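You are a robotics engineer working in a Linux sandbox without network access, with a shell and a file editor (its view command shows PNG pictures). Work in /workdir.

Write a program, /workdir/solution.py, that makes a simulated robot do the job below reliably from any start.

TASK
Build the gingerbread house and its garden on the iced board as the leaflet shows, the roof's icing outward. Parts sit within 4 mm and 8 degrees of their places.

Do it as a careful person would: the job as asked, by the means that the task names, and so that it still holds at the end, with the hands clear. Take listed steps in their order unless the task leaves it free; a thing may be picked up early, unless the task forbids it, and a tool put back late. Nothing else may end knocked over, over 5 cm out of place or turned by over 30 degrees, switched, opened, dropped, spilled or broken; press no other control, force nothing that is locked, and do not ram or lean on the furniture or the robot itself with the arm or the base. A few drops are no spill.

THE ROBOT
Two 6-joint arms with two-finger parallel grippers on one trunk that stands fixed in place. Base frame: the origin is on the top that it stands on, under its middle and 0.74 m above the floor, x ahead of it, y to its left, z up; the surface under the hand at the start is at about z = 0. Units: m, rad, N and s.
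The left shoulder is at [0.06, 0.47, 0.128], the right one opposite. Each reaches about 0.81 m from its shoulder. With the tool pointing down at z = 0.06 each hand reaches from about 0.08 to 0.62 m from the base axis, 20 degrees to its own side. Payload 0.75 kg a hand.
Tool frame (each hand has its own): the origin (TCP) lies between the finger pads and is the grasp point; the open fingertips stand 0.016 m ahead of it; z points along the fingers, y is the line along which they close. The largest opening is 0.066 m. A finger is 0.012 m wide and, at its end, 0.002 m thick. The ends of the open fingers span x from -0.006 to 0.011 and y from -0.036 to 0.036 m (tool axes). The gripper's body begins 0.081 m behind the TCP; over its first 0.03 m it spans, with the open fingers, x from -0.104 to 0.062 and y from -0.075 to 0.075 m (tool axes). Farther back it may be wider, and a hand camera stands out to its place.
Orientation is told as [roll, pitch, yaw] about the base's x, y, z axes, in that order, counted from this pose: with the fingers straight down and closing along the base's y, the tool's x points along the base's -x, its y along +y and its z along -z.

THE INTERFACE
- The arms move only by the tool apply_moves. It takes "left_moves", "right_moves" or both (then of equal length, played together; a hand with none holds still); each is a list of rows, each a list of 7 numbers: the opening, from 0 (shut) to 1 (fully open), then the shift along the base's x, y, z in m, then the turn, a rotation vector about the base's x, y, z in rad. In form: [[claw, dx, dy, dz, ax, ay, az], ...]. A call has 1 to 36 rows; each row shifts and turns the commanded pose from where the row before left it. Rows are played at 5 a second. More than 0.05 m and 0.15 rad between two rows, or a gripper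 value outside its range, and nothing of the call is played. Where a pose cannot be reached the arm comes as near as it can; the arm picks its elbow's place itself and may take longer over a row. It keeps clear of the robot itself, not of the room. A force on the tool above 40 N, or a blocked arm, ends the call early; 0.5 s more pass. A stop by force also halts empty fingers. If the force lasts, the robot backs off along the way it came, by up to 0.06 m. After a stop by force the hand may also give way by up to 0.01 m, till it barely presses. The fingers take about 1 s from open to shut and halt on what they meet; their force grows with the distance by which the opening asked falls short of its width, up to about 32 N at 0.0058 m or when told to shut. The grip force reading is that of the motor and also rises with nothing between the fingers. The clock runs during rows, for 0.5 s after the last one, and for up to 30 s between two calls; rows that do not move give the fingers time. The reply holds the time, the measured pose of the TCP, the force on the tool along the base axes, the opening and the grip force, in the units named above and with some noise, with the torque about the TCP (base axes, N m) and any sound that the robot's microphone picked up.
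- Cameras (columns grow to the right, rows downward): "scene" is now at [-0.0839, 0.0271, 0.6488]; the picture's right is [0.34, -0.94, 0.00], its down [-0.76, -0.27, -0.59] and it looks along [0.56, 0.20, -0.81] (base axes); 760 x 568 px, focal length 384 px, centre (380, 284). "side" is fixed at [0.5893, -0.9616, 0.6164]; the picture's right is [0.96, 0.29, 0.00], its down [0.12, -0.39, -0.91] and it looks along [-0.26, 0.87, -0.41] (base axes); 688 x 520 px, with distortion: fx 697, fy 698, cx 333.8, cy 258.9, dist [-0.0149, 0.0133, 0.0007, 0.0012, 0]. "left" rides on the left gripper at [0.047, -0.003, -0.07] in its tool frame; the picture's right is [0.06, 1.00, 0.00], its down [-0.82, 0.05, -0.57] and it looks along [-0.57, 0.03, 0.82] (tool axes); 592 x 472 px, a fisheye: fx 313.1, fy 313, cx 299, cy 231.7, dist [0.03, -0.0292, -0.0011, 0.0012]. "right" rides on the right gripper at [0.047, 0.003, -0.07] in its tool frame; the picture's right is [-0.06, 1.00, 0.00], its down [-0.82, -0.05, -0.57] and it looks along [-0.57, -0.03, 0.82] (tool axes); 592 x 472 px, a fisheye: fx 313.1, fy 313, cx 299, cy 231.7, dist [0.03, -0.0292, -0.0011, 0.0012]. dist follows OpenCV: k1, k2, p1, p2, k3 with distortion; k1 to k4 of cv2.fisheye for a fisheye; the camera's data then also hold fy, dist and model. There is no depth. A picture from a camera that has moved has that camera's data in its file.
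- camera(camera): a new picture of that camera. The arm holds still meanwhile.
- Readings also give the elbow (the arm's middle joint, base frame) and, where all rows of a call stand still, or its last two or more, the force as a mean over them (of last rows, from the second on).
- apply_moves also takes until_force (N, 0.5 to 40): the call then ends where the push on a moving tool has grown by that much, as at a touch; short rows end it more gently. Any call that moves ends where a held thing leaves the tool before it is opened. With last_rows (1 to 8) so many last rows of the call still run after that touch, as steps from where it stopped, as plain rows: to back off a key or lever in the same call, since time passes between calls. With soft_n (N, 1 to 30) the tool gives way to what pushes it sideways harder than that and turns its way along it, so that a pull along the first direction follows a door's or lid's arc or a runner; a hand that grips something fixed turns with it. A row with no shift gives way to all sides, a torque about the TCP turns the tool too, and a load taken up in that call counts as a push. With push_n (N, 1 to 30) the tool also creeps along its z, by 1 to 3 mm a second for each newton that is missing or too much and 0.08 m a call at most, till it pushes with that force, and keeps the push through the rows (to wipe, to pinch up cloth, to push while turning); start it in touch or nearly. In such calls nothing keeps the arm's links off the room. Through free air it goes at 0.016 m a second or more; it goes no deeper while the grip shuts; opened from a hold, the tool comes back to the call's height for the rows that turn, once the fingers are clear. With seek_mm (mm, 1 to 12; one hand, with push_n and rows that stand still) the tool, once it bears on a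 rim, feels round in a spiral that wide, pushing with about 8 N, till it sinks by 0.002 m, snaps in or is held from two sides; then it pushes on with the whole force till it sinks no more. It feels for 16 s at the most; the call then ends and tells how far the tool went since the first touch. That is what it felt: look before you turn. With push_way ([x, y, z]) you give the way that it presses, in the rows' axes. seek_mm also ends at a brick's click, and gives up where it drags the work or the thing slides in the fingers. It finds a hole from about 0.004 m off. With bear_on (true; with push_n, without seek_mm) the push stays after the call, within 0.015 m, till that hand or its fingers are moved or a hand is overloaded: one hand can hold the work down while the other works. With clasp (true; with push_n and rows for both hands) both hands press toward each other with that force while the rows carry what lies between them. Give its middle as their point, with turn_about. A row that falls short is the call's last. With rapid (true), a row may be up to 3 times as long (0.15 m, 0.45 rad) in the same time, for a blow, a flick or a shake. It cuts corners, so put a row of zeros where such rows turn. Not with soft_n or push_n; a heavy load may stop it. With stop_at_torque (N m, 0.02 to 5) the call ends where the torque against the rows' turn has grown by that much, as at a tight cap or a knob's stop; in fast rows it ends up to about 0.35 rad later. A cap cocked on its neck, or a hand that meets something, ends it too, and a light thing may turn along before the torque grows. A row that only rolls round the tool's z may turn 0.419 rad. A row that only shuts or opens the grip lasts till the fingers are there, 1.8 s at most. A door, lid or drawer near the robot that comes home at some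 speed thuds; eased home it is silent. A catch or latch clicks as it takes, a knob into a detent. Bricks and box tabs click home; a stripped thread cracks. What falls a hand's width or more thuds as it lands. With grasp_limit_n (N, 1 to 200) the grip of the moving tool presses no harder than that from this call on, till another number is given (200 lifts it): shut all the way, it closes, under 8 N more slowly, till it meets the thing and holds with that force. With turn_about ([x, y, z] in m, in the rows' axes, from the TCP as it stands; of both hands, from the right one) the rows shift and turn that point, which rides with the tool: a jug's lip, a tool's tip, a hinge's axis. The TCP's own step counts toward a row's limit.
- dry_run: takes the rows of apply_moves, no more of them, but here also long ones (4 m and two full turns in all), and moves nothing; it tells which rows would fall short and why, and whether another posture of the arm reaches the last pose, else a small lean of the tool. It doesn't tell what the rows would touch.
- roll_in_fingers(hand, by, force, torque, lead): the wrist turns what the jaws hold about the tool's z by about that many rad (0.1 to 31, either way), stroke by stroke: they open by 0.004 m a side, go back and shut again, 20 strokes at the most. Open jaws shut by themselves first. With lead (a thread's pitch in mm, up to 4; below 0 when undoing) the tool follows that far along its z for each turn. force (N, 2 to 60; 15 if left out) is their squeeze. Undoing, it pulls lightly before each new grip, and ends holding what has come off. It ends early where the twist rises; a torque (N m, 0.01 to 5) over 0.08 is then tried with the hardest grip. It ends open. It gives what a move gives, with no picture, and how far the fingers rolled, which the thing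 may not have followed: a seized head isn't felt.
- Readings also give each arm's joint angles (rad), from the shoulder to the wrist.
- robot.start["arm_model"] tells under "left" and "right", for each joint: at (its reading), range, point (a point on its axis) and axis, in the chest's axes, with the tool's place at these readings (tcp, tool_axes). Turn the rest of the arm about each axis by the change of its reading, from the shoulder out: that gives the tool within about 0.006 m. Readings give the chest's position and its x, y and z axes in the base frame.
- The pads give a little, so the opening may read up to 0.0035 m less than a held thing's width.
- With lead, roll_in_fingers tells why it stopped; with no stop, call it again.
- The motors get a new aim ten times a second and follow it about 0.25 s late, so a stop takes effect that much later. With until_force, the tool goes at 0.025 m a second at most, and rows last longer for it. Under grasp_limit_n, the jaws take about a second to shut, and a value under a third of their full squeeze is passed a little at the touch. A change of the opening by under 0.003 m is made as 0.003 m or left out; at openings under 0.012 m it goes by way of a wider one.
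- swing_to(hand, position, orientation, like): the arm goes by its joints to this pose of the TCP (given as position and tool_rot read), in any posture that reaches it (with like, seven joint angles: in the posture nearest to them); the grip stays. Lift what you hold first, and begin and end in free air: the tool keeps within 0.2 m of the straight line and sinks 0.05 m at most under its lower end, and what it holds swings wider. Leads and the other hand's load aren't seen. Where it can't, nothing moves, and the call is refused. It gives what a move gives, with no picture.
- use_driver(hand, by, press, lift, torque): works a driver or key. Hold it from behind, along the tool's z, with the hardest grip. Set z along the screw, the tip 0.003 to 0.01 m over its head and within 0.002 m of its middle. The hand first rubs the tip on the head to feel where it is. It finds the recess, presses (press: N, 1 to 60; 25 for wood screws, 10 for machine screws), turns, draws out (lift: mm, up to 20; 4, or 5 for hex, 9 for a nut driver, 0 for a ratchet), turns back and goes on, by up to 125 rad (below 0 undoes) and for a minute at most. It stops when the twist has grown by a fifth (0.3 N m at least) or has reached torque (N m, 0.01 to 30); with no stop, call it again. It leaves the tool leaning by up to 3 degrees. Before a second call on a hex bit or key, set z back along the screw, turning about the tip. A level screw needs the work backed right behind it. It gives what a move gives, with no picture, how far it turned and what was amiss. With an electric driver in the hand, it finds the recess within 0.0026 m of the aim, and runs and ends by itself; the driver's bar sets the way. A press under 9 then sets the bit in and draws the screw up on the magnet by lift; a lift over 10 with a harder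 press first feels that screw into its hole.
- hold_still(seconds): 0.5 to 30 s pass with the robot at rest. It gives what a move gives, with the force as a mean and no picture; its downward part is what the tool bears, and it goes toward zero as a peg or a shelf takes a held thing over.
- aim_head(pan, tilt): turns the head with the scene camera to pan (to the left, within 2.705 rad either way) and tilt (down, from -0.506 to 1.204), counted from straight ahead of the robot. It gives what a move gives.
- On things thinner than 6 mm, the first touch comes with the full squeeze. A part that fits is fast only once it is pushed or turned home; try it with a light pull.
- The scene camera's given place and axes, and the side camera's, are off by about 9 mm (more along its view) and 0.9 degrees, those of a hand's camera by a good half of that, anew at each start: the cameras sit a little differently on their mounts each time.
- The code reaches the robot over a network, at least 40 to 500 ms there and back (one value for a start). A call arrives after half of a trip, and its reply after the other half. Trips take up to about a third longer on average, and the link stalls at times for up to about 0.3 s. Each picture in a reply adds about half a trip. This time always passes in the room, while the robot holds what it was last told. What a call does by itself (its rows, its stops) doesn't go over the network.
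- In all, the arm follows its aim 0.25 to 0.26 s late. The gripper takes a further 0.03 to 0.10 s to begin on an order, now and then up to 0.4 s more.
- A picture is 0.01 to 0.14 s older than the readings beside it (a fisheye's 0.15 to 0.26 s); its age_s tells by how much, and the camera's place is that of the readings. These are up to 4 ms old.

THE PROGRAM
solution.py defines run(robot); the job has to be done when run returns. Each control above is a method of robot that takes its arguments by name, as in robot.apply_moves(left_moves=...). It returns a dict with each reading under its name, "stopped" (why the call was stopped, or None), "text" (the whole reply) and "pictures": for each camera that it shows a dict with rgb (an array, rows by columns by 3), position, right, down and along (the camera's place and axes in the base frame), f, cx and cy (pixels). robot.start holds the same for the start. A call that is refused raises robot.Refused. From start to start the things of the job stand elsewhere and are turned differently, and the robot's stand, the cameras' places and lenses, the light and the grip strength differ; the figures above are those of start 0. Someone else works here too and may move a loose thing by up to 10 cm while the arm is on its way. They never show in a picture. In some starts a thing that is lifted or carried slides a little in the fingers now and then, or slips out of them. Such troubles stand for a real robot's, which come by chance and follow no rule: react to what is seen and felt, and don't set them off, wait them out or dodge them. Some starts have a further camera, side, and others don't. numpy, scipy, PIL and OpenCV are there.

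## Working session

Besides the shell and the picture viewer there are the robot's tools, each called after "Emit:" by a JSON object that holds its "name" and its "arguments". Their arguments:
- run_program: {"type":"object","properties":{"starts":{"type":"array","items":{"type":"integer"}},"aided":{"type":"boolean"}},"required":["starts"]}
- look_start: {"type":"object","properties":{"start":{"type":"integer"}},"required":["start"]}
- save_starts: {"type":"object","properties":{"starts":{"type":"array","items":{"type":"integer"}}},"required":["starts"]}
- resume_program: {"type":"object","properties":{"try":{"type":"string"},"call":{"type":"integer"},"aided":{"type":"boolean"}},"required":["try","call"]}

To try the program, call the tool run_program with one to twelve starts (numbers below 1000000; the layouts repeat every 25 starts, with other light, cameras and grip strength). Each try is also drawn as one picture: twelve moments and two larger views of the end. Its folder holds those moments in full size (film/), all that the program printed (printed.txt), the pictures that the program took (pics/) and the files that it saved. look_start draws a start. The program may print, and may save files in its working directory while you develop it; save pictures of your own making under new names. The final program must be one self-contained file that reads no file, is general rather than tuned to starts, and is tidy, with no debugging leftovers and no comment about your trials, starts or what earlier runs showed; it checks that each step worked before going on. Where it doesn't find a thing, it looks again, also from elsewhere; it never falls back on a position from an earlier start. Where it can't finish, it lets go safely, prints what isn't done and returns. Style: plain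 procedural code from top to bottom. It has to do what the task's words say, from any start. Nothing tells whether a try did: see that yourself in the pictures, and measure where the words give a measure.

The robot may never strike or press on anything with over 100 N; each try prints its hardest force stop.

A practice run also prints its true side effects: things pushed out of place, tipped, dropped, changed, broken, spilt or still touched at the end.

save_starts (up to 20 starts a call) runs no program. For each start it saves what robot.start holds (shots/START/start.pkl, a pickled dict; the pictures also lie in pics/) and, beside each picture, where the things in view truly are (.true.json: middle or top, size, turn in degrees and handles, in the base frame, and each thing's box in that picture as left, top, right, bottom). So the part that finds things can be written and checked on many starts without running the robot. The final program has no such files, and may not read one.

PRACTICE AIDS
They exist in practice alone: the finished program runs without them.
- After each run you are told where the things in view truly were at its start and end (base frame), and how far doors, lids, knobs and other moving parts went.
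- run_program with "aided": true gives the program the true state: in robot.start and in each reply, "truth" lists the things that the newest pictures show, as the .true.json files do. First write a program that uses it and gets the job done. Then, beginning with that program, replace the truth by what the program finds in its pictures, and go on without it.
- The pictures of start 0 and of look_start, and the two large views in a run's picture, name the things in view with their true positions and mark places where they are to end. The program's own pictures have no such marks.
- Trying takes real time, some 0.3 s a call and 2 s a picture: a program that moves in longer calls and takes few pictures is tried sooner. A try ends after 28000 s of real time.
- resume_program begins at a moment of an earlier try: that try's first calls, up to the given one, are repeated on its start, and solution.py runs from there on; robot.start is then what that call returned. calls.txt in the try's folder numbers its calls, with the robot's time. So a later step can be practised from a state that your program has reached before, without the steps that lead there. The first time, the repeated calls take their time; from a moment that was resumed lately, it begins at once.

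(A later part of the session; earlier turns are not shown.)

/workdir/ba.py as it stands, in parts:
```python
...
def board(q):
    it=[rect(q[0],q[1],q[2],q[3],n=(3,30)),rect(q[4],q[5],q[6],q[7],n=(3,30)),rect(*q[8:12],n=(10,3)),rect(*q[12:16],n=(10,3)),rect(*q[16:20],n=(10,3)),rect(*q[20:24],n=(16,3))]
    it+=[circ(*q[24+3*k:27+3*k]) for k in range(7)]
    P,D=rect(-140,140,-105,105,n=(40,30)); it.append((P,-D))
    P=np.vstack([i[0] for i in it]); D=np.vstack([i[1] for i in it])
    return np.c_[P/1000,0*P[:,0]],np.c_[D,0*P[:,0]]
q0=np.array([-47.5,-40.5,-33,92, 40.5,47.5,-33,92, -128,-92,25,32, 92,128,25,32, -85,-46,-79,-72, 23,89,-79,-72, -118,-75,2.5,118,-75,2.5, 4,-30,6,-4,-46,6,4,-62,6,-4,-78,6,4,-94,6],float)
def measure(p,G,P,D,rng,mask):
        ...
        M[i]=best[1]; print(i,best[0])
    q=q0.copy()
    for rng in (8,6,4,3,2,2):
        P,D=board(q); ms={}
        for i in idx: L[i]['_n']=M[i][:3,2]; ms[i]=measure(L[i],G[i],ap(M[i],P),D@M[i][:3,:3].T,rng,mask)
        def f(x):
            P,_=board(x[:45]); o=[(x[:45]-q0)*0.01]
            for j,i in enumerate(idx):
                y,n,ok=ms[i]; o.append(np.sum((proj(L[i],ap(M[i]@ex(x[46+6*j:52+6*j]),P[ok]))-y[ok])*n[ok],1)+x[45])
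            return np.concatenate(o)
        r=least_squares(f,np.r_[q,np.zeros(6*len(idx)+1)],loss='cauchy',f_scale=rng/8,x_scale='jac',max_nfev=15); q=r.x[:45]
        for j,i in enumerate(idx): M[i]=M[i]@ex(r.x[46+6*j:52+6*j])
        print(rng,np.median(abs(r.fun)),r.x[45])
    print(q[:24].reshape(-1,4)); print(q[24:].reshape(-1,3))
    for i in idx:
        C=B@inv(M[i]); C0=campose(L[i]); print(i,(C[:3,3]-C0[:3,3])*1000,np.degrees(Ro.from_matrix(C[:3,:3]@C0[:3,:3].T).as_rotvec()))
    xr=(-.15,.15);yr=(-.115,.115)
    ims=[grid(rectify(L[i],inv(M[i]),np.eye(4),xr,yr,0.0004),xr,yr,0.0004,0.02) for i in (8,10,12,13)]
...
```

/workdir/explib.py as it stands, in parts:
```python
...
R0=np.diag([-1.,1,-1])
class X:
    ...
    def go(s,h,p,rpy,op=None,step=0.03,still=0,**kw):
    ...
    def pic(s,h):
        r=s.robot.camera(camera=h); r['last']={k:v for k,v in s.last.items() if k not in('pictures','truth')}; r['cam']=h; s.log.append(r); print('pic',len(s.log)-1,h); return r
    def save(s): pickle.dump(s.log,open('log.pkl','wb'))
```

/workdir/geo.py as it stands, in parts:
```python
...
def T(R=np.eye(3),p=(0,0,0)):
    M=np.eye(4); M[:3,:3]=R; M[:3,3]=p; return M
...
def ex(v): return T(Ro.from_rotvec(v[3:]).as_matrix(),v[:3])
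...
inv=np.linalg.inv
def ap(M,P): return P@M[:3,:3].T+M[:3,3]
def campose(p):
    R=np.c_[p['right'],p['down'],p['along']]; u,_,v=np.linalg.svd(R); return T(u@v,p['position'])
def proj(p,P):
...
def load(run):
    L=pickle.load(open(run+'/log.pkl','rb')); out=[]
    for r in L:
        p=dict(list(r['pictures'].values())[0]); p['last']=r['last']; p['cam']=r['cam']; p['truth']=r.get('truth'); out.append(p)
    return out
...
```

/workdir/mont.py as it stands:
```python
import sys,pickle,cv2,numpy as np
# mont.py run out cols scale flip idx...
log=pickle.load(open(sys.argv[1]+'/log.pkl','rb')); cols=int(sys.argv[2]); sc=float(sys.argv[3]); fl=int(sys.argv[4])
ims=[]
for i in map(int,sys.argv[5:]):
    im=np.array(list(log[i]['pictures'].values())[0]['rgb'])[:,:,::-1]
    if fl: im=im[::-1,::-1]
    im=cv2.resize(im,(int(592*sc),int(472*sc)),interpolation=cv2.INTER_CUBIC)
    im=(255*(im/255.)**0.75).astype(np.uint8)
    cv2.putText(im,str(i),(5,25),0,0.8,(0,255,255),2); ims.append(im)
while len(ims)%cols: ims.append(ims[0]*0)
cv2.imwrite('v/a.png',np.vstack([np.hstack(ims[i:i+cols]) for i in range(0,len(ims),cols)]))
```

View /workdir/v/a.png

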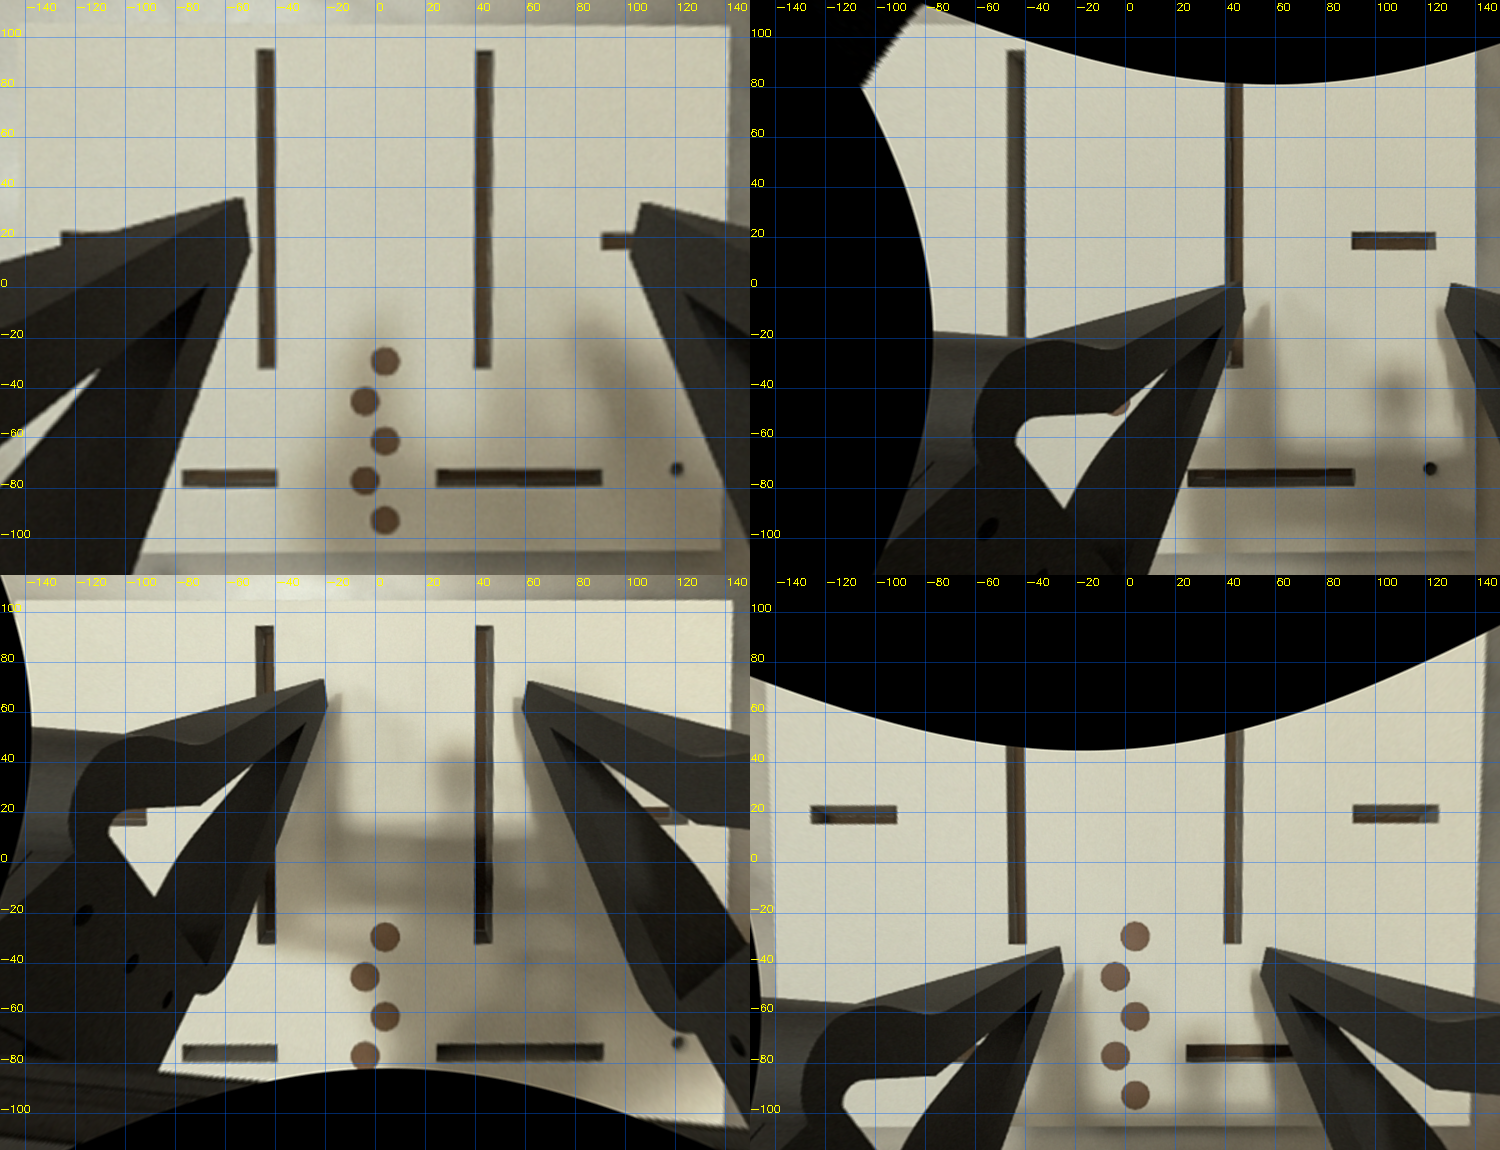

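```bash
cd /workdir; cat >> geo.py <<'EOF'
def gn(f,x,scale,steps,it=6,nprior=0,damp=1e-9):
    x=np.array(x,float); steps=np.broadcast_to(steps,x.shape)
    for _ in range(it):
        r=f(x); w=1/(1+(r/scale)**2); w[:nprior]=1
        J=np.stack([(f(x+np.eye(len(x))[k]*steps[k])-r) for k in range(len(x))],1)
        H=J.T@(J*w[:,None]); d=-np.linalg.solve(H+damp*np.eye(len(x)),J.T@(w*r)); x=x+d*steps
    return x,f(x),np.sqrt(np.diag(np.linalg.inv(H+damp*np.eye(len(x)))))*steps
EOF
python3 - <<'EOF'
import re
s=open('/workdir/ba.py').read()
s=re.sub(r"q0=np.array\(.*\n","q0=np.array([-47.5,-40,-32.5,95, 40,47.5,-32.5,95, -125.5,-91,15.5,22.5, 91,125.5,15.5,22.5, -77.5,-39,-79.5,-72.5, 24.5,91.5,-79.5,-72.5, -121,-72.5,2.5,121,-72.5,2.5, 4,-29.5,6,-4,-45.5,6,4,-61.5,6,-4,-77.5,6,4,-93.5,6],float)\n",s)
a=s.index("    q=q0.copy()"); b=s.index("    print(q[:24]")
s=s[:a]+'''    q=q0.copy()
    import sys
    free=float(sys.argv[1]); K=np.zeros(7)
    def cam(p,K): return dict(p,f=p['f']+K[0],fy=p['fy']+K[0]+K[1],cx=p['cx']+K[2],cy=p['cy']+K[3],dist=p['dist']+np.r_[K[4:6],0,0]*0.01)
    for rng in (5,4,3,2,2):
        P,D=board(q); ms={}
        for i in idx: L[i]['_n']=M[i][:3,2]; ms[i]=measure(cam(L[i],K),G[i],ap(M[i],P),D@M[i][:3,:3].T,rng,mask)
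        def f(x):
            P,_=board(x[:45]); o=[(x[:45]-q0)*0.1,x[45:51]/free]
            for j,i in enumerate(idx):
                y,n,ok=ms[i]; o.append(np.sum((proj(cam(L[i],x[45:52]),ap(M[i]@ex(x[52+6*j:58+6*j]),P[ok]))-y[ok])*n[ok],1)+x[51])
            return np.concatenate(o)
        x,r,sd=gn(f,np.r_[q,K,np.zeros(6*len(idx))],rng/8,np.r_[np.ones(52)*1e-3,np.ones(6*len(idx))*1e-6],nprior=51); q=x[:45]; K=x[45:52]
        for j,i in enumerate(idx): M[i]=M[i]@ex(x[52+6*j:58+6*j])
        print(rng,np.median(abs(r)),K,sd[45:52]*0.15)
'''+s[b:]
open('/workdir/ba.py','w').write(s)
EOF
python3 ba.py 0.001 | tail -24; python3 ba.py 100 | tail -24
```

```text
3 0.11564785566175419 [ 0.    -0.    -0.     0.     0.     0.    -0.114] [0.    0.    0.    0.    0.    0.    0.014]
2 0.112581490811893 [ 0.  -0.  -0.   0.   0.   0.  -0.1] [0.    0.    0.    0.    0.    0.    0.015]
2 0.11248243176230395 [ 0.  -0.  -0.   0.   0.   0.  -0.1] [0.    0.    0.    0.    0.    0.    0.015]
[[ -47.021  -39.663  -31.182   95.274]
 [  39.091   46.509  -31.247   95.221]
 [-124.522  -90.337   16.274   23.631]
 [  89.775  124.058   16.285   23.652]
 [ -77.442  -39.254  -78.845  -71.431]
 [  24.236   91.385  -78.858  -71.491]]
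[[-121.     -72.5      2.5  ]
 [ 121.474  -71.764    2.678]
 [   3.789  -28.157    5.914]
 [  -4.221  -44.182    5.924]
 [   3.781  -60.233    5.909]
 [  -4.232  -76.289    5.91 ]
 [   3.805  -92.357    5.914]]
8 [ 8.337 -1.211  8.949] [ 3.114 -0.047  1.794]
9 [ 8.373 -1.353  9.048] [3.1   0.156 1.644]
10 [ 8.19  -1.695  9.222] [2.866 0.483 1.525]
11 [ 7.721 -1.709  8.951] [3.042 0.069 1.6  ]
12 [ 7.951 -0.926  9.149] [2.902 0.174 1.438]
13 [ 7.729 -2.044  9.225] [2.942 0.335 1.643]
14 [8.509 2.469 8.119] [ 1.973 -0.127  2.436]
15 [8.38  2.459 8.393] [ 1.956 -0.253  2.503]
3 0.10804785684394635 [-1.268 -0.542 -0.08  -0.133  0.074  0.161 -0.123] [0.274 0.037 0.122 0.121 0.069 0.036 0.014]
2 0.10607535169891816 [-1.376 -0.538 -0.044 -0.069  0.106  0.152 -0.112] [0.288 0.04  0.129 0.128 0.072 0.038 0.015]
2 0.10600925369674877 [-1.386 -0.538 -0.042 -0.064  0.108  0.151 -0.112] [0.288 0.04  0.129 0.128 0.072 0.038 0.015]
[[ -46.892  -39.523  -31.197   95.315]
 [  39.141   46.564  -31.266   95.271]
 [-124.368  -90.182   16.305   23.694]
 [  89.774  124.034   16.297   23.685]
 [ -77.28   -39.116  -78.884  -71.45 ]
 [  24.289   91.352  -78.885  -71.499]]
[[-121.     -72.5      2.5  ]
 [ 121.426  -71.79     2.698]
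 [   3.893  -28.161    5.918]
 [  -4.115  -44.187    5.926]
 [   3.876  -60.245    5.912]
 [  -4.128  -76.31     5.914]
 [   3.9    -92.381    5.919]]
8 [ 8.742 -0.968  7.489] [3.096 0.021 1.791]
9 [ 8.677 -0.899  7.953] [3.006 0.225 1.63 ]
10 [ 8.32  -1.553  8.458] [2.835 0.533 1.521]
11 [ 7.884 -1.354  8.229] [2.971 0.129 1.601]
12 [ 8.212 -0.703  8.414] [2.867 0.277 1.431]
13 [ 7.923 -1.755  8.478] [2.877 0.396 1.646]
14 [8.433 3.298 7.863] [ 1.78  -0.149  2.43 ]
15 [8.323 3.323 8.131] [ 1.764 -0.271  2.505]
```

```bash
cd /workdir; cat explib.py > solution.py; cat >> solution.py <<'EOF'
def run(robot):
    x=X(robot)
    tr={t['name']:t for t in robot.start['truth']}
    b=np.array(tr['iced house board']['centre']); b[2]=0
    x.go('right',[0.3,-0.3,0.25],[0,0,0])
    x.go('left',b+[-0.03,0,0.2],[0,0,0])
    for op in (1,0.75,0.5,0.25,0.1,0):
        x.go('left',b+[-0.03,0,0.06],[0,0,0],op=op,still=5); x.pic('left')
    x.op['left']=0.1
    rs=np.random.RandomState(1)
    # large pose changes
    for k,yaw in enumerate([0,30,60,90,110,60,20,-20,-50,-80,-110,-140,-170,-130,-90,-45,0,0,0,0]):
        a=rs.uniform(-25,25,2)
        R=Ro.from_euler('xyz',[a[0],a[1],0],degrees=True).as_matrix()@Ro.from_euler('z',yaw,degrees=True).as_matrix()@R0
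        look=R@np.array([-0.35,0,0.94]); h=rs.uniform(0.08,0.16)
        p=b-look*(h/-look[2])*0.6+[rs.uniform(-.03,.03),rs.uniform(-.03,.03),0]; p[2]=h
        x.go('left',p,R,still=2); x.pic('left')
    # small steps
    p=b+[0,0,0.1]
    x.go('left',p,[0,0,0],still=2); x.pic('left')
    for d in ([0,3,0],)*5+([0,-3,0],)*7+([3,0,0],)*4+([-3,0,0],)*6:
        p=p+np.array(d)/1000; x.go('left',p,[0,0,0]); x.pic('left')
    for k in range(4):
        r=robot.hold_still(seconds=2); print(r['left_position'],r['left_tool_rot']); x.last=r
    x.pic('left')
    x.go('left',[0.25,0.35,0.25],[0,0,0])
    for op in (1,0.75,0.5,0.25,0.1,0):
        x.go('right',b+[-0.03,-0.1,0.08],[50,0,90][0:0]+[0,-40,90],op=op,still=5); x.pic('right')
    x.save()
EOF
```

```text
(no output)
```

Emit:
{"name": "run_program", "arguments": {"starts": [1,2], "aided": true}}

```text
start 1: the program ran to its end; ended at 151 s after 118 calls; force stops 0; side effects: none; picture: runs/006_start1/film.png
truly, at the start (base frame, m): iced house board middle [0.327, 0.157, 0.008], turned -88.0 degrees; gingerbread side wall middle [0.238, 0.461, 0.048], turned -101.0 degrees; gingerbread roof panel middle [0.317, 0.446, 0.05], turned -101.0 degrees; gingerbread door gable middle [0.395, 0.431, 0.07], turned -101.0 degrees; lower tree half middle [0.231, -0.088, 0.042], turned -87.0 degrees; pointed tree half middle [0.276, -0.085, 0.051], turned -87.0 degrees; gingerbread side wall middle [0.278, 0.454, 0.048], turned -101.0 degrees; gingerbread roof panel middle [0.356, 0.439, 0.05], turned -101.0 degrees; gingerbread window gable middle [0.435, 0.424, 0.07], turned -101.0 degrees; lower tree half middle [0.235, -0.171, 0.042], turned -87.0 degrees; pointed tree half middle [0.28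, -0.169, 0.051], turned -87.0 degrees; gingerbread man middle [0.186, -0.088, 0.047], turned -87.0 degrees; gingerbread fence middle [0.19, -0.168, 0.034], turned -87.0 degrees; lollipop middle [0.452, 0.044, 0.009], turned -146.0 degrees; lollipop middle [0.186, -0.248, 0.009], turned -173.0 degrees; striped candy stick middle [0.138, -0.134, 0.03], turned -87.0 degrees
truly, at the end (base frame, m): iced house board middle [0.327, 0.157, 0.008], turned -88.0 degrees; gingerbread side wall middle [0.238, 0.461, 0.048], turned -101.0 degrees; gingerbread roof panel middle [0.317, 0.446, 0.05], turned -101.0 degrees; gingerbread door gable middle [0.395, 0.431, 0.07], turned -101.0 degrees; lower tree half middle [0.231, -0.088, 0.042], turned -87.0 degrees; pointed tree half middle [0.276, -0.085, 0.051], turned -87.0 degrees; gingerbread side wall middle [0.278, 0.454, 0.048], turned -101.0 degrees; gingerbread roof panel middle [0.356, 0.439, 0.05], turned -101.0 degrees; gingerbread window gable middle [0.435, 0.424, 0.07], turned -101.0 degrees; lower tree half middle [0.235, -0.171, 0.042], turned -87.0 degrees; pointed tree half middle [0.28, -0.169, 0.051], turned -87.0 degrees; gingerbread man middle [0.186, -0.088, 0.047], turned -87.0 degrees; gingerbread fence middle [0.19, -0.168, 0.034], turned -87.0 degrees; lollipop middle [0.452, 0.044, 0.009], turned -146.0 degrees; lollipop middle [0.186, -0.248, 0.009], turned -173.0 degrees; striped candy stick middle [0.138, -0.134, 0.03], turned -87.0 degrees
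1564, 0.1001] [ 0.2 -0.1 -0.2] [-6.0, 8.6, -1.4] 0.006 101.1 None
pic 38 left
left [0.33  0.151 0.1  ] [0. 0. 0.] -> [0.3263, 0.1543, 0.0995] [ 0.2 -0.1 -0.2] [-7.1, 8.0, -1.4] 0.006 102.6 None
pic 39 left
left [0.333 0.151 0.1  ] [0. 0. 0.] -> [0.3294, 0.1538, 0.1] [ 0.2  0.  -0.2] [-6.3, 7.5, -1.7] 0.006 104.1 None
pic 40 left
left [0.336 0.151 0.1  ] [0. 0. 0.] -> [0.3322, 0.1536, 0.0996] [ 0.2 -0.1 -0.2] [-8.4, 8.8, -2.4] 0.006 105.6 None
pic 41 left
left [0.339 0.151 0.1  ] [0. 0. 0.] -> [0.3355, 0.1541, 0.0996] [ 0.2 -0.1 -0.1] [-6.9, 8.0, -1.8] 0.006 107.2 None
pic 42 left
left [0.336 0.151 0.1  ] [0. 0. 0.] -> [0.3356, 0.154, 0.0997] [ 0.2 -0.1 -0.1] [-2.6, 2.5, -1.7] 0.006 108.7 None
pic 43 left
left [0.333 0.151 0.1  ] [0. 0. 0.] -> [0.3333, 0.1523, 0.0994] [ 0.2 -0.1 -0.2] [5.0, -4.9, 1.2] 0.006 110.2 None
pic 44 left
left [0.33  0.151 0.1  ] [0. 0. 0.] -> [0.3301, 0.1533, 0.0968] [ 0.6  0.3 -0.2] [7.2, -7.0, 1.2] 0.006 111.6 None
pic 45 left
left [0.327 0.151 0.1  ] [0. 0. 0.] -> [0.3269, 0.1538, 0.0947] [ 0.9  0.5 -0.2] [8.2, -9.7, -0.9] 0.006 113.1 None
pic 46 left
left [0.324 0.151 0.1  ] [0. 0. 0.] -> [0.3239, 0.1536, 0.0949] [ 0.8  0.4 -0.2] [8.7, -9.8, -0.4] 0.006 114.5 None
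pic 47 left
left [0.321 0.151 0.1  ] [0. 0. 0.] -> [0.3204, 0.1535, 0.0952] [ 0.8  0.5 -0.2] [7.3, -10.1, -0.8] 0.006 116.0 None
pic 48 left
[0.3202, 0.1537, 0.0952] [0.014, 0.007, -0.004]
[0.3199, 0.1539, 0.0953] [0.014, 0.007, -0.004]
[0.3197, 0.1539, 0.0951] [0.014, 0.007, -0.004]
[0.3196, 0.154, 0.0952] [0.014, 0.007, -0.004]
pic 49 left
left [0.25 0.35 0.25] [0. 0. 0.] -> [0.2499, 0.3497, 0.2488] [ 0.2  0.1 -0.1] [1.5, -1.2, -2.5] 0.006 131.1 None
right [0.297 0.057 0.08 ] [ -0. -40.  90.] -> [0.2942, 0.0502, 0.0816] [  1.9 -39.2  89.3] [-4.1, -7.4, 1.1] 0.066 136.0 None
pic 50 right
right [0.297 0.057 0.08 ] [ -0. -40.  90.] -> [0.2943, 0.0507, 0.0819] [  1.9 -39.3  89.3] [-3.0, -5.6, 2.4] 0.0499 138.7 None
pic 51 right
right [0.297 0.057 0.08 ] [ -0. -40.  90.] -> [0.2946, 0.0511, 0.0821] [  2.  -39.4  89.3] [-3.3, -5.6, 1.4] 0.0331 141.4 None
pic 52 right
right [0.297 0.057 0.08 ] [ -0. -40.  90.] -> [0.2947, 0.0515, 0.0823] [  2.  -39.4  89.3] [-3.5, -6.5, 1.6] 0.017 144.2 None
pic 53 right
right [0.297 0.057 0.08 ] [ -0. -40.  90.] -> [0.2949, 0.052, 0.0827] [  1.9 -39.6  89.4] [-1.3, -3.2, 2.9] 0.006 146.9 None
pic 54 right
right [0.297 0.057 0.08 ] [ -0. -40.  90.] -> [0.295, 0.0528, 0.0827] [  1.8 -39.8  89.6] [0.5, -0.2, 2.3] 0.0 149.9 None
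pic 55 right

start 2: the program ran to its end; ended at 119 s after 118 calls; force stops 0; side effects: none; picture: runs/006_start2/film.png
truly, at the start (base frame, m): iced house board middle [0.289, 0.166, 0.008], turned -89.0 degrees; gingerbread side wall middle [0.256, 0.419, 0.048], turned -84.0 degrees; gingerbread roof panel middle [0.335, 0.428, 0.05], turned -84.0 degrees; gingerbread door gable middle [0.415, 0.436, 0.07], turned -84.0 degrees; lower tree half middle [0.319, -0.075, 0.042], turned -90.0 degrees; pointed tree half middle [0.364, -0.075, 0.051], turned -90.0 degrees; gingerbread side wall middle [0.295, 0.423, 0.048], turned -84.0 degrees; gingerbread roof panel middle [0.375, 0.432, 0.05], turned -84.0 degrees; gingerbread window gable middle [0.454, 0.441, 0.07], turned -84.0 degrees; lower tree half middle [0.319, -0.159, 0.042], turned -90.0 degrees; pointed tree half middle [0.364, -0.159, 0.051], turned -90.0 degrees; gingerbread man middle [0.274, -0.073, 0.047], turned -90.0 degrees; gingerbread fence middle [0.274, -0.153, 0.034], turned -90.0 degrees; lollipop middle [0.15, -0.108, 0.009], turned 97.0 degrees; lollipop middle [0.429, -0.025, 0.009], turned -106.0 degrees; striped candy stick middle [0.224, -0.117, 0.03], turned -90.0 degrees
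truly, at the end (base frame, m): iced house board middle [0.289, 0.166, 0.008], turned -89.0 degrees; gingerbread side wall middle [0.256, 0.419, 0.048], turned -84.0 degrees; gingerbread roof panel middle [0.335, 0.428, 0.05], turned -84.0 degrees; gingerbread door gable middle [0.415, 0.436, 0.07], turned -84.0 degrees; lower tree half middle [0.319, -0.075, 0.042], turned -90.0 degrees; pointed tree half middle [0.364, -0.075, 0.051], turned -90.0 degrees; gingerbread side wall middle [0.295, 0.423, 0.048], turned -84.0 degrees; gingerbread roof panel middle [0.375, 0.432, 0.05], turned -84.0 degrees; gingerbread window gable middle [0.454, 0.441, 0.07], turned -84.0 degrees; lower tree half middle [0.319, -0.159, 0.042], turned -90.0 degrees; pointed tree half middle [0.364, -0.159, 0.051], turned -90.0 degrees; gingerbread man middle [0.274, -0.073, 0.047], turned -90.0 degrees; gingerbread fence middle [0.274, -0.153, 0.034], turned -90.0 degrees; lollipop middle [0.15, -0.108, 0.009], turned 97.0 degrees; lollipop middle [0.429, -0.025, 0.009], turned -106.0 degrees; striped candy stick middle [0.224, -0.117, 0.03], turned -90.0 degrees
8, 0.1006] [ 0.5 -0.4 -0.1] [-4.8, 7.6, -2.0] 0.0059 80.3 None
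pic 38 left
left [0.292 0.16  0.1  ] [0. 0. 0.] -> [0.2874, 0.1647, 0.1] [ 0.6 -0.4  0. ] [-5.8, 7.0, -1.9] 0.0059 81.3 None
pic 39 left
left [0.295 0.16  0.1  ] [0. 0. 0.] -> [0.2902, 0.165, 0.1001] [ 0.5 -0.4  0. ] [-4.8, 7.5, -1.9] 0.0059 82.2 None
pic 40 left
left [0.298 0.16  0.1  ] [0. 0. 0.] -> [0.2934, 0.1645, 0.1005] [ 0.5 -0.4  0. ] [-6.4, 7.3, -3.2] 0.0059 83.2 None
pic 41 left
left [0.301 0.16  0.1  ] [0. 0. 0.] -> [0.2966, 0.1642, 0.1005] [ 0.5 -0.5  0. ] [-6.5, 7.6, -2.4] 0.0059 84.2 None
pic 42 left
left [0.298 0.16  0.1  ] [0. 0. 0.] -> [0.2966, 0.164, 0.1006] [ 0.5 -0.5  0. ] [-2.0, 2.4, -0.9] 0.0059 85.1 None
pic 43 left
left [0.295 0.16  0.1  ] [0. 0. 0.] -> [0.2947, 0.1626, 0.1006] [ 0.5 -0.5 -0.1] [2.7, -3.2, 1.1] 0.0059 86.0 None
pic 44 left
left [0.292 0.16  0.1  ] [0. 0. 0.] -> [0.2925, 0.1615, 0.1001] [ 0.6 -0.4 -0.1] [5.1, -5.4, 1.1] 0.0059 87.0 None
pic 45 left
left [0.289 0.16  0.1  ] [0. 0. 0.] -> [0.2891, 0.1619, 0.0977] [ 0.9 -0.2 -0.1] [6.2, -7.7, 0.7] 0.0059 88.0 None
pic 46 left
left [0.286 0.16  0.1  ] [0. 0. 0.] -> [0.2858, 0.1625, 0.0958] [ 1.1 -0.1 -0.1] [7.0, -9.0, -1.0] 0.0059 88.9 None
pic 47 left
left [0.283 0.16  0.1  ] [0. 0. 0.] -> [0.2829, 0.162, 0.0961] [ 1.1 -0.1 -0.1] [7.8, -8.7, 0.1] 0.0059 89.8 None
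pic 48 left
[0.2827, 0.1623, 0.0962] [0.019, -0.002, -0.002]
[0.2825, 0.1625, 0.0963] [0.017, -0.002, -0.002]
[0.2825, 0.1626, 0.0965] [0.017, -0.002, -0.002]
[0.2823, 0.1627, 0.0966] [0.017, -0.002, -0.002]
pic 49 left
left [0.25 0.35 0.25] [0. 0. 0.] -> [0.2498, 0.3499, 0.2494] [0.7 0.  0. ] [0.7, -0.3, -5.4] 0.0059 103.0 None
right [0.259 0.066 0.08 ] [ -0. -40.  90.] -> [0.2569, 0.0584, 0.0811] [  2.  -39.4  89.2] [-4.1, -9.4, 1.4] 0.0659 107.5 None
pic 50 right
right [0.259 0.066 0.08 ] [ -0. -40.  90.] -> [0.2571, 0.0588, 0.0814] [  1.9 -39.4  89.3] [-2.7, -8.4, 0.8] 0.05 109.7 None
pic 51 right
right [0.259 0.066 0.08 ] [ -0. -40.  90.] -> [0.2576, 0.0597, 0.0821] [  1.9 -39.4  89.3] [-3.6, -8.4, -0.5] 0.0329 111.9 None
pic 52 right
right [0.259 0.066 0.08 ] [ -0. -40.  90.] -> [0.2583, 0.0604, 0.0821] [  1.7 -39.5  89.3] [-1.0, -3.6, 1.7] 0.0159 114.0 None
pic 53 right
right [0.259 0.066 0.08 ] [ -0. -40.  90.] -> [0.2574, 0.06, 0.0821] [  1.7 -39.4  89.6] [-4.8, -8.2, 0.6] 0.0059 116.2 None
pic 54 right
right [0.259 0.066 0.08 ] [ -0. -40.  90.] -> [0.2576, 0.0601, 0.0822] [  1.7 -39.3  89.5] [-4.6, -10.9, -0.3] 0.0 118.3 None
pic 55 right
```

```bash
cd /workdir; python3 -c "
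from geo import *
L=load('runs/006_start1');L2=load('runs/006_start2');L0=load('runs/005_start0')
ims=[]
for p in (L[0],L[2],L[4],L0[13]):
    im=p['rgb'][:,:,::-1]; im=(255*(im/255.)**0.55).astype(np.uint8)
    im=cv2.resize(im,None,fx=1.5,fy=1.5,interpolation=cv2.INTER_CUBIC)
    for u in range(0,592,50): cv2.line(im,(int(u*1.5),0),(int(u*1.5),8),(0,0,255)); cv2.putText(im,str(u),(int(u*1.5),20),0,0.4,(0,0,255))
    for u in range(0,472,50): cv2.line(im,(0,int(u*1.5)),(8,int(u*1.5)),(0,0,255)); cv2.putText(im,str(u),(10,int(u*1.5)),0,0.4,(0,0,255))
    ims.append(im)
cv2.imwrite('v/a.png',np.vstack([np.hstack(ims[:2]),np.hstack(ims[2:])]))
"
```

```text
(no output)
```

View /workdir/v/a.png

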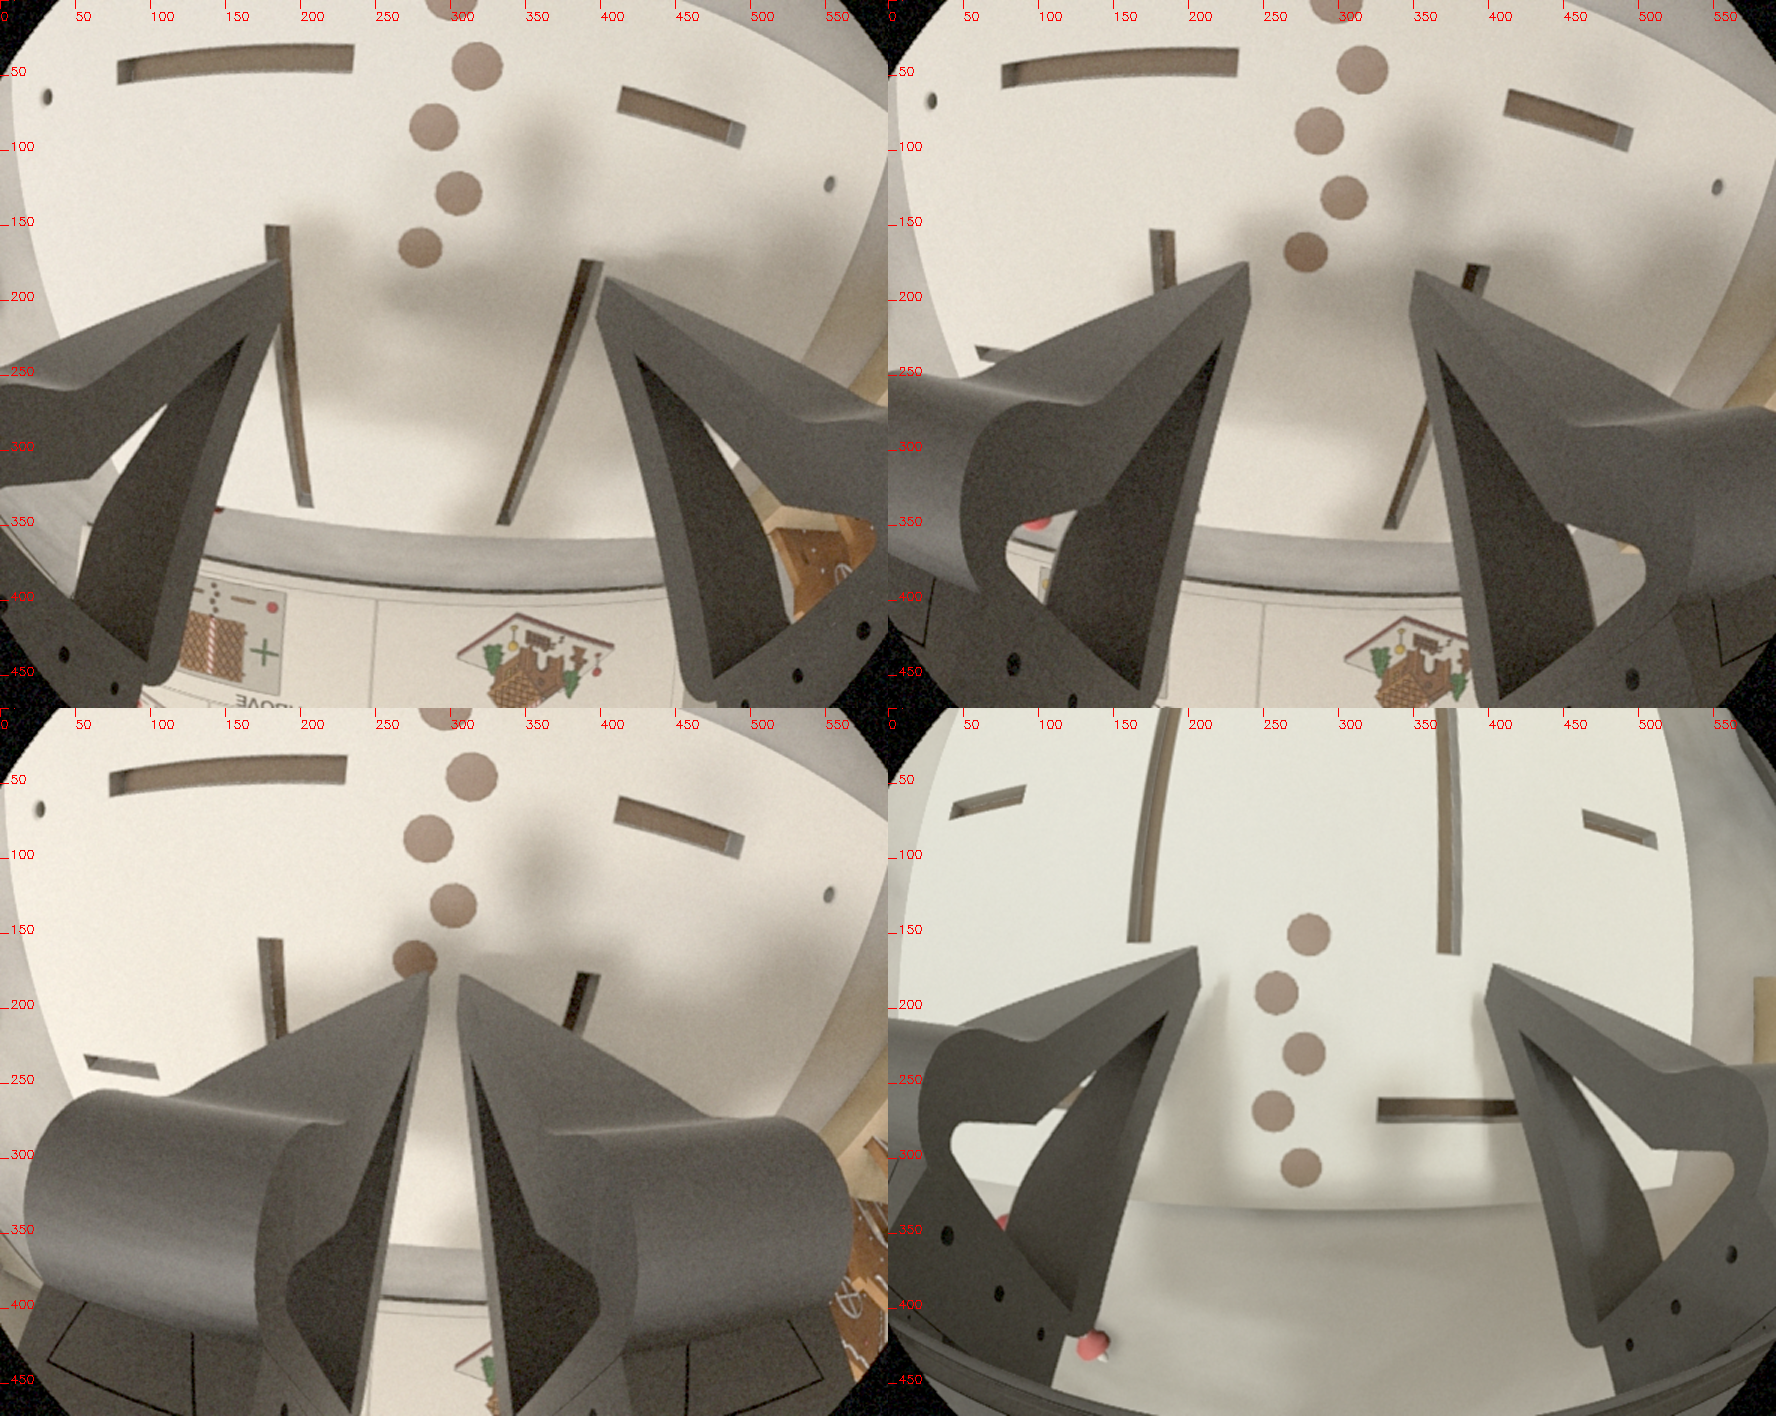

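```bash
cd /workdir; cat > fing0.py <<'EOF'
from geo import *
np.set_printoptions(precision=1,suppress=True,linewidth=200)
L=load('runs/006_start1'); p=L[0]
def mount(h):
    s=1 if h=='left' else -1
    R=np.c_[[0.0607*s,0.998,0],[-0.8175,0.0497*s,-0.574],[-0.574,0.035*s,0.818]]; u,_,v=np.linalg.svd(R); return T(u@v,(0.047,-0.003*s,-0.07))
if __name__=='__main__':
  R0=np.diag([-1.,1,-1])
  for h in('left','right'):
    Ms=[]
    for s in range(25):
        d=pickle.load(open(f'shots/{s}/start.pkl','rb'))
        Ms.append(inv(T(Ro.from_euler('xyz',d[h+'_tool_rot']).as_matrix()@R0,d[h+'_position']))@campose(d['pictures'][h]))
    print(np.round(np.mean(Ms,0),4).tolist())
  M=mount('left')
  def tri(obs):
    # obs: (u,v,yshift,sign): point (x, sign*(y0+gap/2), z)
    r=least_squares(lambda X:np.concatenate([proj(p,ap(inv(M),np.array([X[0],sg*(X[1]+g/2)+X[3],X[2]])))-[u,v] for u,v,g,sg in obs]+[[X[3]*1]]),[0,0,0,0.]); return r.x*1000,np.abs(r.fun).max()
  o=lambda u,v:(u/1.5,v/1.5)
  print('A',tri([(*o(279,258),.066,-1),(*o(605,276),.066,1),(*o(1247-888,262),.033,-1),(*o(1415-888,270),.033,1)]))
  print('B',tri([(*o(1251-888,303),.033,-1),(*o(596,316),.066,1),(*o(1409-888,312),.033,1)]))
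  print('C',tri([(*o(248,333),.066,-1),(*o(635,352),.066,1),(*o(1222-888,338),.033,-1),(*o(1435-888,347),.033,1)]))
  print('D hole base',tri([(*o(148,662),.066,-1),(*o(713,680),.066,1),(*o(1139-888,690),.033,-1),(*o(1500-888,700),.033,1)]))
  print('E hole knee',tri([(*o(90,478),.066,-1),(*o(783,503),.066,1),(*o(1104-888,500),.033,-1),(*o(1560-888,520),.033,1)]))
  print('bolt',tri([(*o(64,654),.066,-1),(*o(797,676),.066,1),(*o(1013-888,664),.033,-1),(*o(1632-888,679),.033,1)]))
  print('F near knee',tri([(*o(75,390),.066,-1),(*o(800,420),.066,1),(*o(1090-888,405),.033,-1),(*o(1575-888,425),.033,1),(*o(343,1125-708),.006,-1),(*o(550,1132-708),.006,1)]))
  print('G far knee',tri([(*o(965-888,378),.033,-1),(*o(1700-888,410),.033,1),(*o(178,1100-708),.006,-1),(*o(706,1115-708),.006,1)]))
  print('H bulge near',tri([(*o(960-888,520),.033,-1),(*o(1695-888,540),.033,1),(*o(255,1260-708),.006,-1),(*o(637,1275-708),.006,1)]))
  print('I bulge far',tri([(*o(24,1205-708),.006,-1),(*o(855,1215-708),.006,1)]))
EOF
python3 fing0.py
```

```text
[[0.0597, -0.8167, -0.574, 0.0471], [0.9982, 0.0491, 0.0341, -0.0029], [0.0004, -0.575, 0.8182, -0.0701], [0.0, 0.0, 0.0, 1.0]]
[[-0.0598, -0.8166, -0.5741, 0.0471], [0.9982, -0.0488, -0.0345, 0.0028], [0.0002, -0.5751, 0.8181, -0.0701], [0.0, 0.0, 0.0, 1.0]]
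A (array([ 8.1,  0.1, 13.5, -1.7]), np.float64(0.7410034084121833))
B (array([-1.4, -0.1, 13.4, -1.3]), np.float64(0.3719100559808055))
C (array([ 1.5,  2.1, -3.6, -1.3]), np.float64(0.7662566508057012))
D hole base (array([-18.7,   7.7, -57.4,  -1. ]), np.float64(0.5447803615459748))
E hole knee (array([  9.4,   6.6, -44.9,  -0.9]), np.float64(1.4888188099474746))
bolt (array([-51.6,  51.7, -55.3,   1.2]), np.float64(5.311539289875498))
F near knee (array([ 18.8,   6.1, -40.8,  -1.4]), np.float64(1.9374531552313101))
G far knee (array([ 21.6,  20.6, -42. ,  -1.3]), np.float64(3.2873562468734576))
H bulge near (array([ 24.2,   7.6, -58.1,  -1.5]), np.float64(3.4063336983595036))
I bulge far (array([ 44.7,   0.1, -68.7,  -2.8]), np.float64(6.344587339000441))
```

```bash
cd /workdir; cat explib.py > solution.py; cat >> solution.py <<'EOF'
def run(robot):
    x=X(robot)
    x.go('right',[0.28,-0.25,0.28],[0,0,0])
    x.go('left',[0.28,0.10,0.20],[0,0,0],op=0.3)
    x.go('right',[0.28,-0.10,0.235],[0,-55,90])
    for yaw in (0,-45,-90,-135,-180,0,90):
        x.go('left',[0.28,0.10,0.20],[0,0,yaw/2 if abs(yaw)>100 else yaw]); x.go('left',[0.28,0.10,0.20],[0,0,yaw],still=2); x.pic('right')
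    x.save()
    print('.'*1500)
EOF
```

```text
(no output)
```

Emit:
{"name": "run_program", "arguments": {"starts": [2], "aided": true}}

```text
start 2: the program ran to its end; ended at 40 s after 24 calls; force stops 0; side effects: none; picture: runs/007_start2/film.png
truly, at the start (base frame, m): iced house board middle [0.289, 0.166, 0.008], turned -89.0 degrees; gingerbread side wall middle [0.256, 0.419, 0.048], turned -84.0 degrees; gingerbread roof panel middle [0.335, 0.428, 0.05], turned -84.0 degrees; gingerbread door gable middle [0.415, 0.436, 0.07], turned -84.0 degrees; lower tree half middle [0.319, -0.075, 0.042], turned -90.0 degrees; pointed tree half middle [0.364, -0.075, 0.051], turned -90.0 degrees; gingerbread side wall middle [0.295, 0.423, 0.048], turned -84.0 degrees; gingerbread roof panel middle [0.375, 0.432, 0.05], turned -84.0 degrees; gingerbread window gable middle [0.454, 0.441, 0.07], turned -84.0 degrees; lower tree half middle [0.319, -0.159, 0.042], turned -90.0 degrees; pointed tree half middle [0.364, -0.159, 0.051], turned -90.0 degrees; gingerbread man middle [0.274, -0.073, 0.047], turned -90.0 degrees; gingerbread fence middle [0.274, -0.153, 0.034], turned -90.0 degrees; lollipop middle [0.15, -0.108, 0.009], turned 97.0 degrees; lollipop middle [0.429, -0.025, 0.009], turned -106.0 degrees; striped candy stick middle [0.224, -0.117, 0.03], turned -90.0 degrees
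truly, at the end (base frame, m): iced house board middle [0.289, 0.166, 0.008], turned -89.0 degrees; gingerbread side wall middle [0.256, 0.419, 0.048], turned -84.0 degrees; gingerbread roof panel middle [0.335, 0.428, 0.05], turned -84.0 degrees; gingerbread door gable middle [0.415, 0.436, 0.07], turned -84.0 degrees; lower tree half middle [0.319, -0.075, 0.042], turned -90.0 degrees; pointed tree half middle [0.364, -0.075, 0.051], turned -90.0 degrees; gingerbread side wall middle [0.295, 0.423, 0.048], turned -84.0 degrees; gingerbread roof panel middle [0.375, 0.432, 0.05], turned -84.0 degrees; gingerbread window gable middle [0.454, 0.441, 0.07], turned -84.0 degrees; lower tree half middle [0.319, -0.159, 0.042], turned -90.0 degrees; pointed tree half middle [0.364, -0.159, 0.051], turned -90.0 degrees; gingerbread man middle [0.274, -0.073, 0.047], turned -90.0 degrees; gingerbread fence middle [0.274, -0.153, 0.034], turned -90.0 degrees; lollipop middle [0.15, -0.108, 0.009], turned 97.0 degrees; lollipop middle [0.429, -0.025, 0.009], turned -106.0 degrees; striped candy stick middle [0.224, -0.117, 0.03], turned -90.0 degrees
ht
left [0.28 0.1  0.2 ] [  0.    0.  -67.5] -> [0.2794, 0.1004, 0.1973] [ -0.7   0.4 -68. ] [-1.1, 3.0, -1.7] 0.0204 18.9 None
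left [0.28 0.1  0.2 ] [   0.    0. -135.] -> [0.2789, 0.1012, 0.1976] [  -1.3   -0.6 -135. ] [-5.4, 6.9, -4.0] 0.0204 21.9 None
pic 3 right
left [0.28 0.1  0.2 ] [  0.   0. -90.] -> [0.2802, 0.1, 0.1976] [ -1.    0.2 -90.3] [0.6, 0.6, 0.5] 0.0204 24.1 None
left [0.28 0.1  0.2 ] [   0.    0. -180.] -> [0.2798, 0.102, 0.1982] [  -1.1   -1.3 -179.7] [-4.7, 9.1, -4.4] 0.0204 27.9 None
pic 4 right
left [0.28 0.1  0.2 ] [0. 0. 0.] -> [0.2809, 0.0998, 0.1938] [0.8 0.3 0. ] [4.1, -7.2, 1.1] 0.0204 34.1 None
left [0.28 0.1  0.2 ] [0. 0. 0.] -> [0.2812, 0.1002, 0.1939] [0.9 0.2 0. ] [5.9, -7.2, 1.4] 0.0204 35.3 None
pic 5 right
left [0.28 0.1  0.2 ] [ 0.  0. 90.] -> [0.2791, 0.1014, 0.1981] [ 0.3 -2.  89.9] [-5.9, 10.5, -5.5] 0.0204 38.8 None
left [0.28 0.1  0.2 ] [ 0.  0. 90.] -> [0.2792, 0.1013, 0.1983] [ 0.3 -2.  89.9] [-5.8, 9.6, -4.2] 0.0204 40.0 None
pic 6 right
............................................................................................................................................................................................................................................................................................................................................................................................................................................................................................................................................................................................................................................................................................................................................................................................................................................................................................................................................................................................................................................................................................................................................................................................................................................................................................................................................................................................................................................................................................................................................................
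```

```bash
cd /workdir; python3 mont.py runs/007_start2 3 1.1 1 0 1 2 3 4 6
```

```text
(no output)
```

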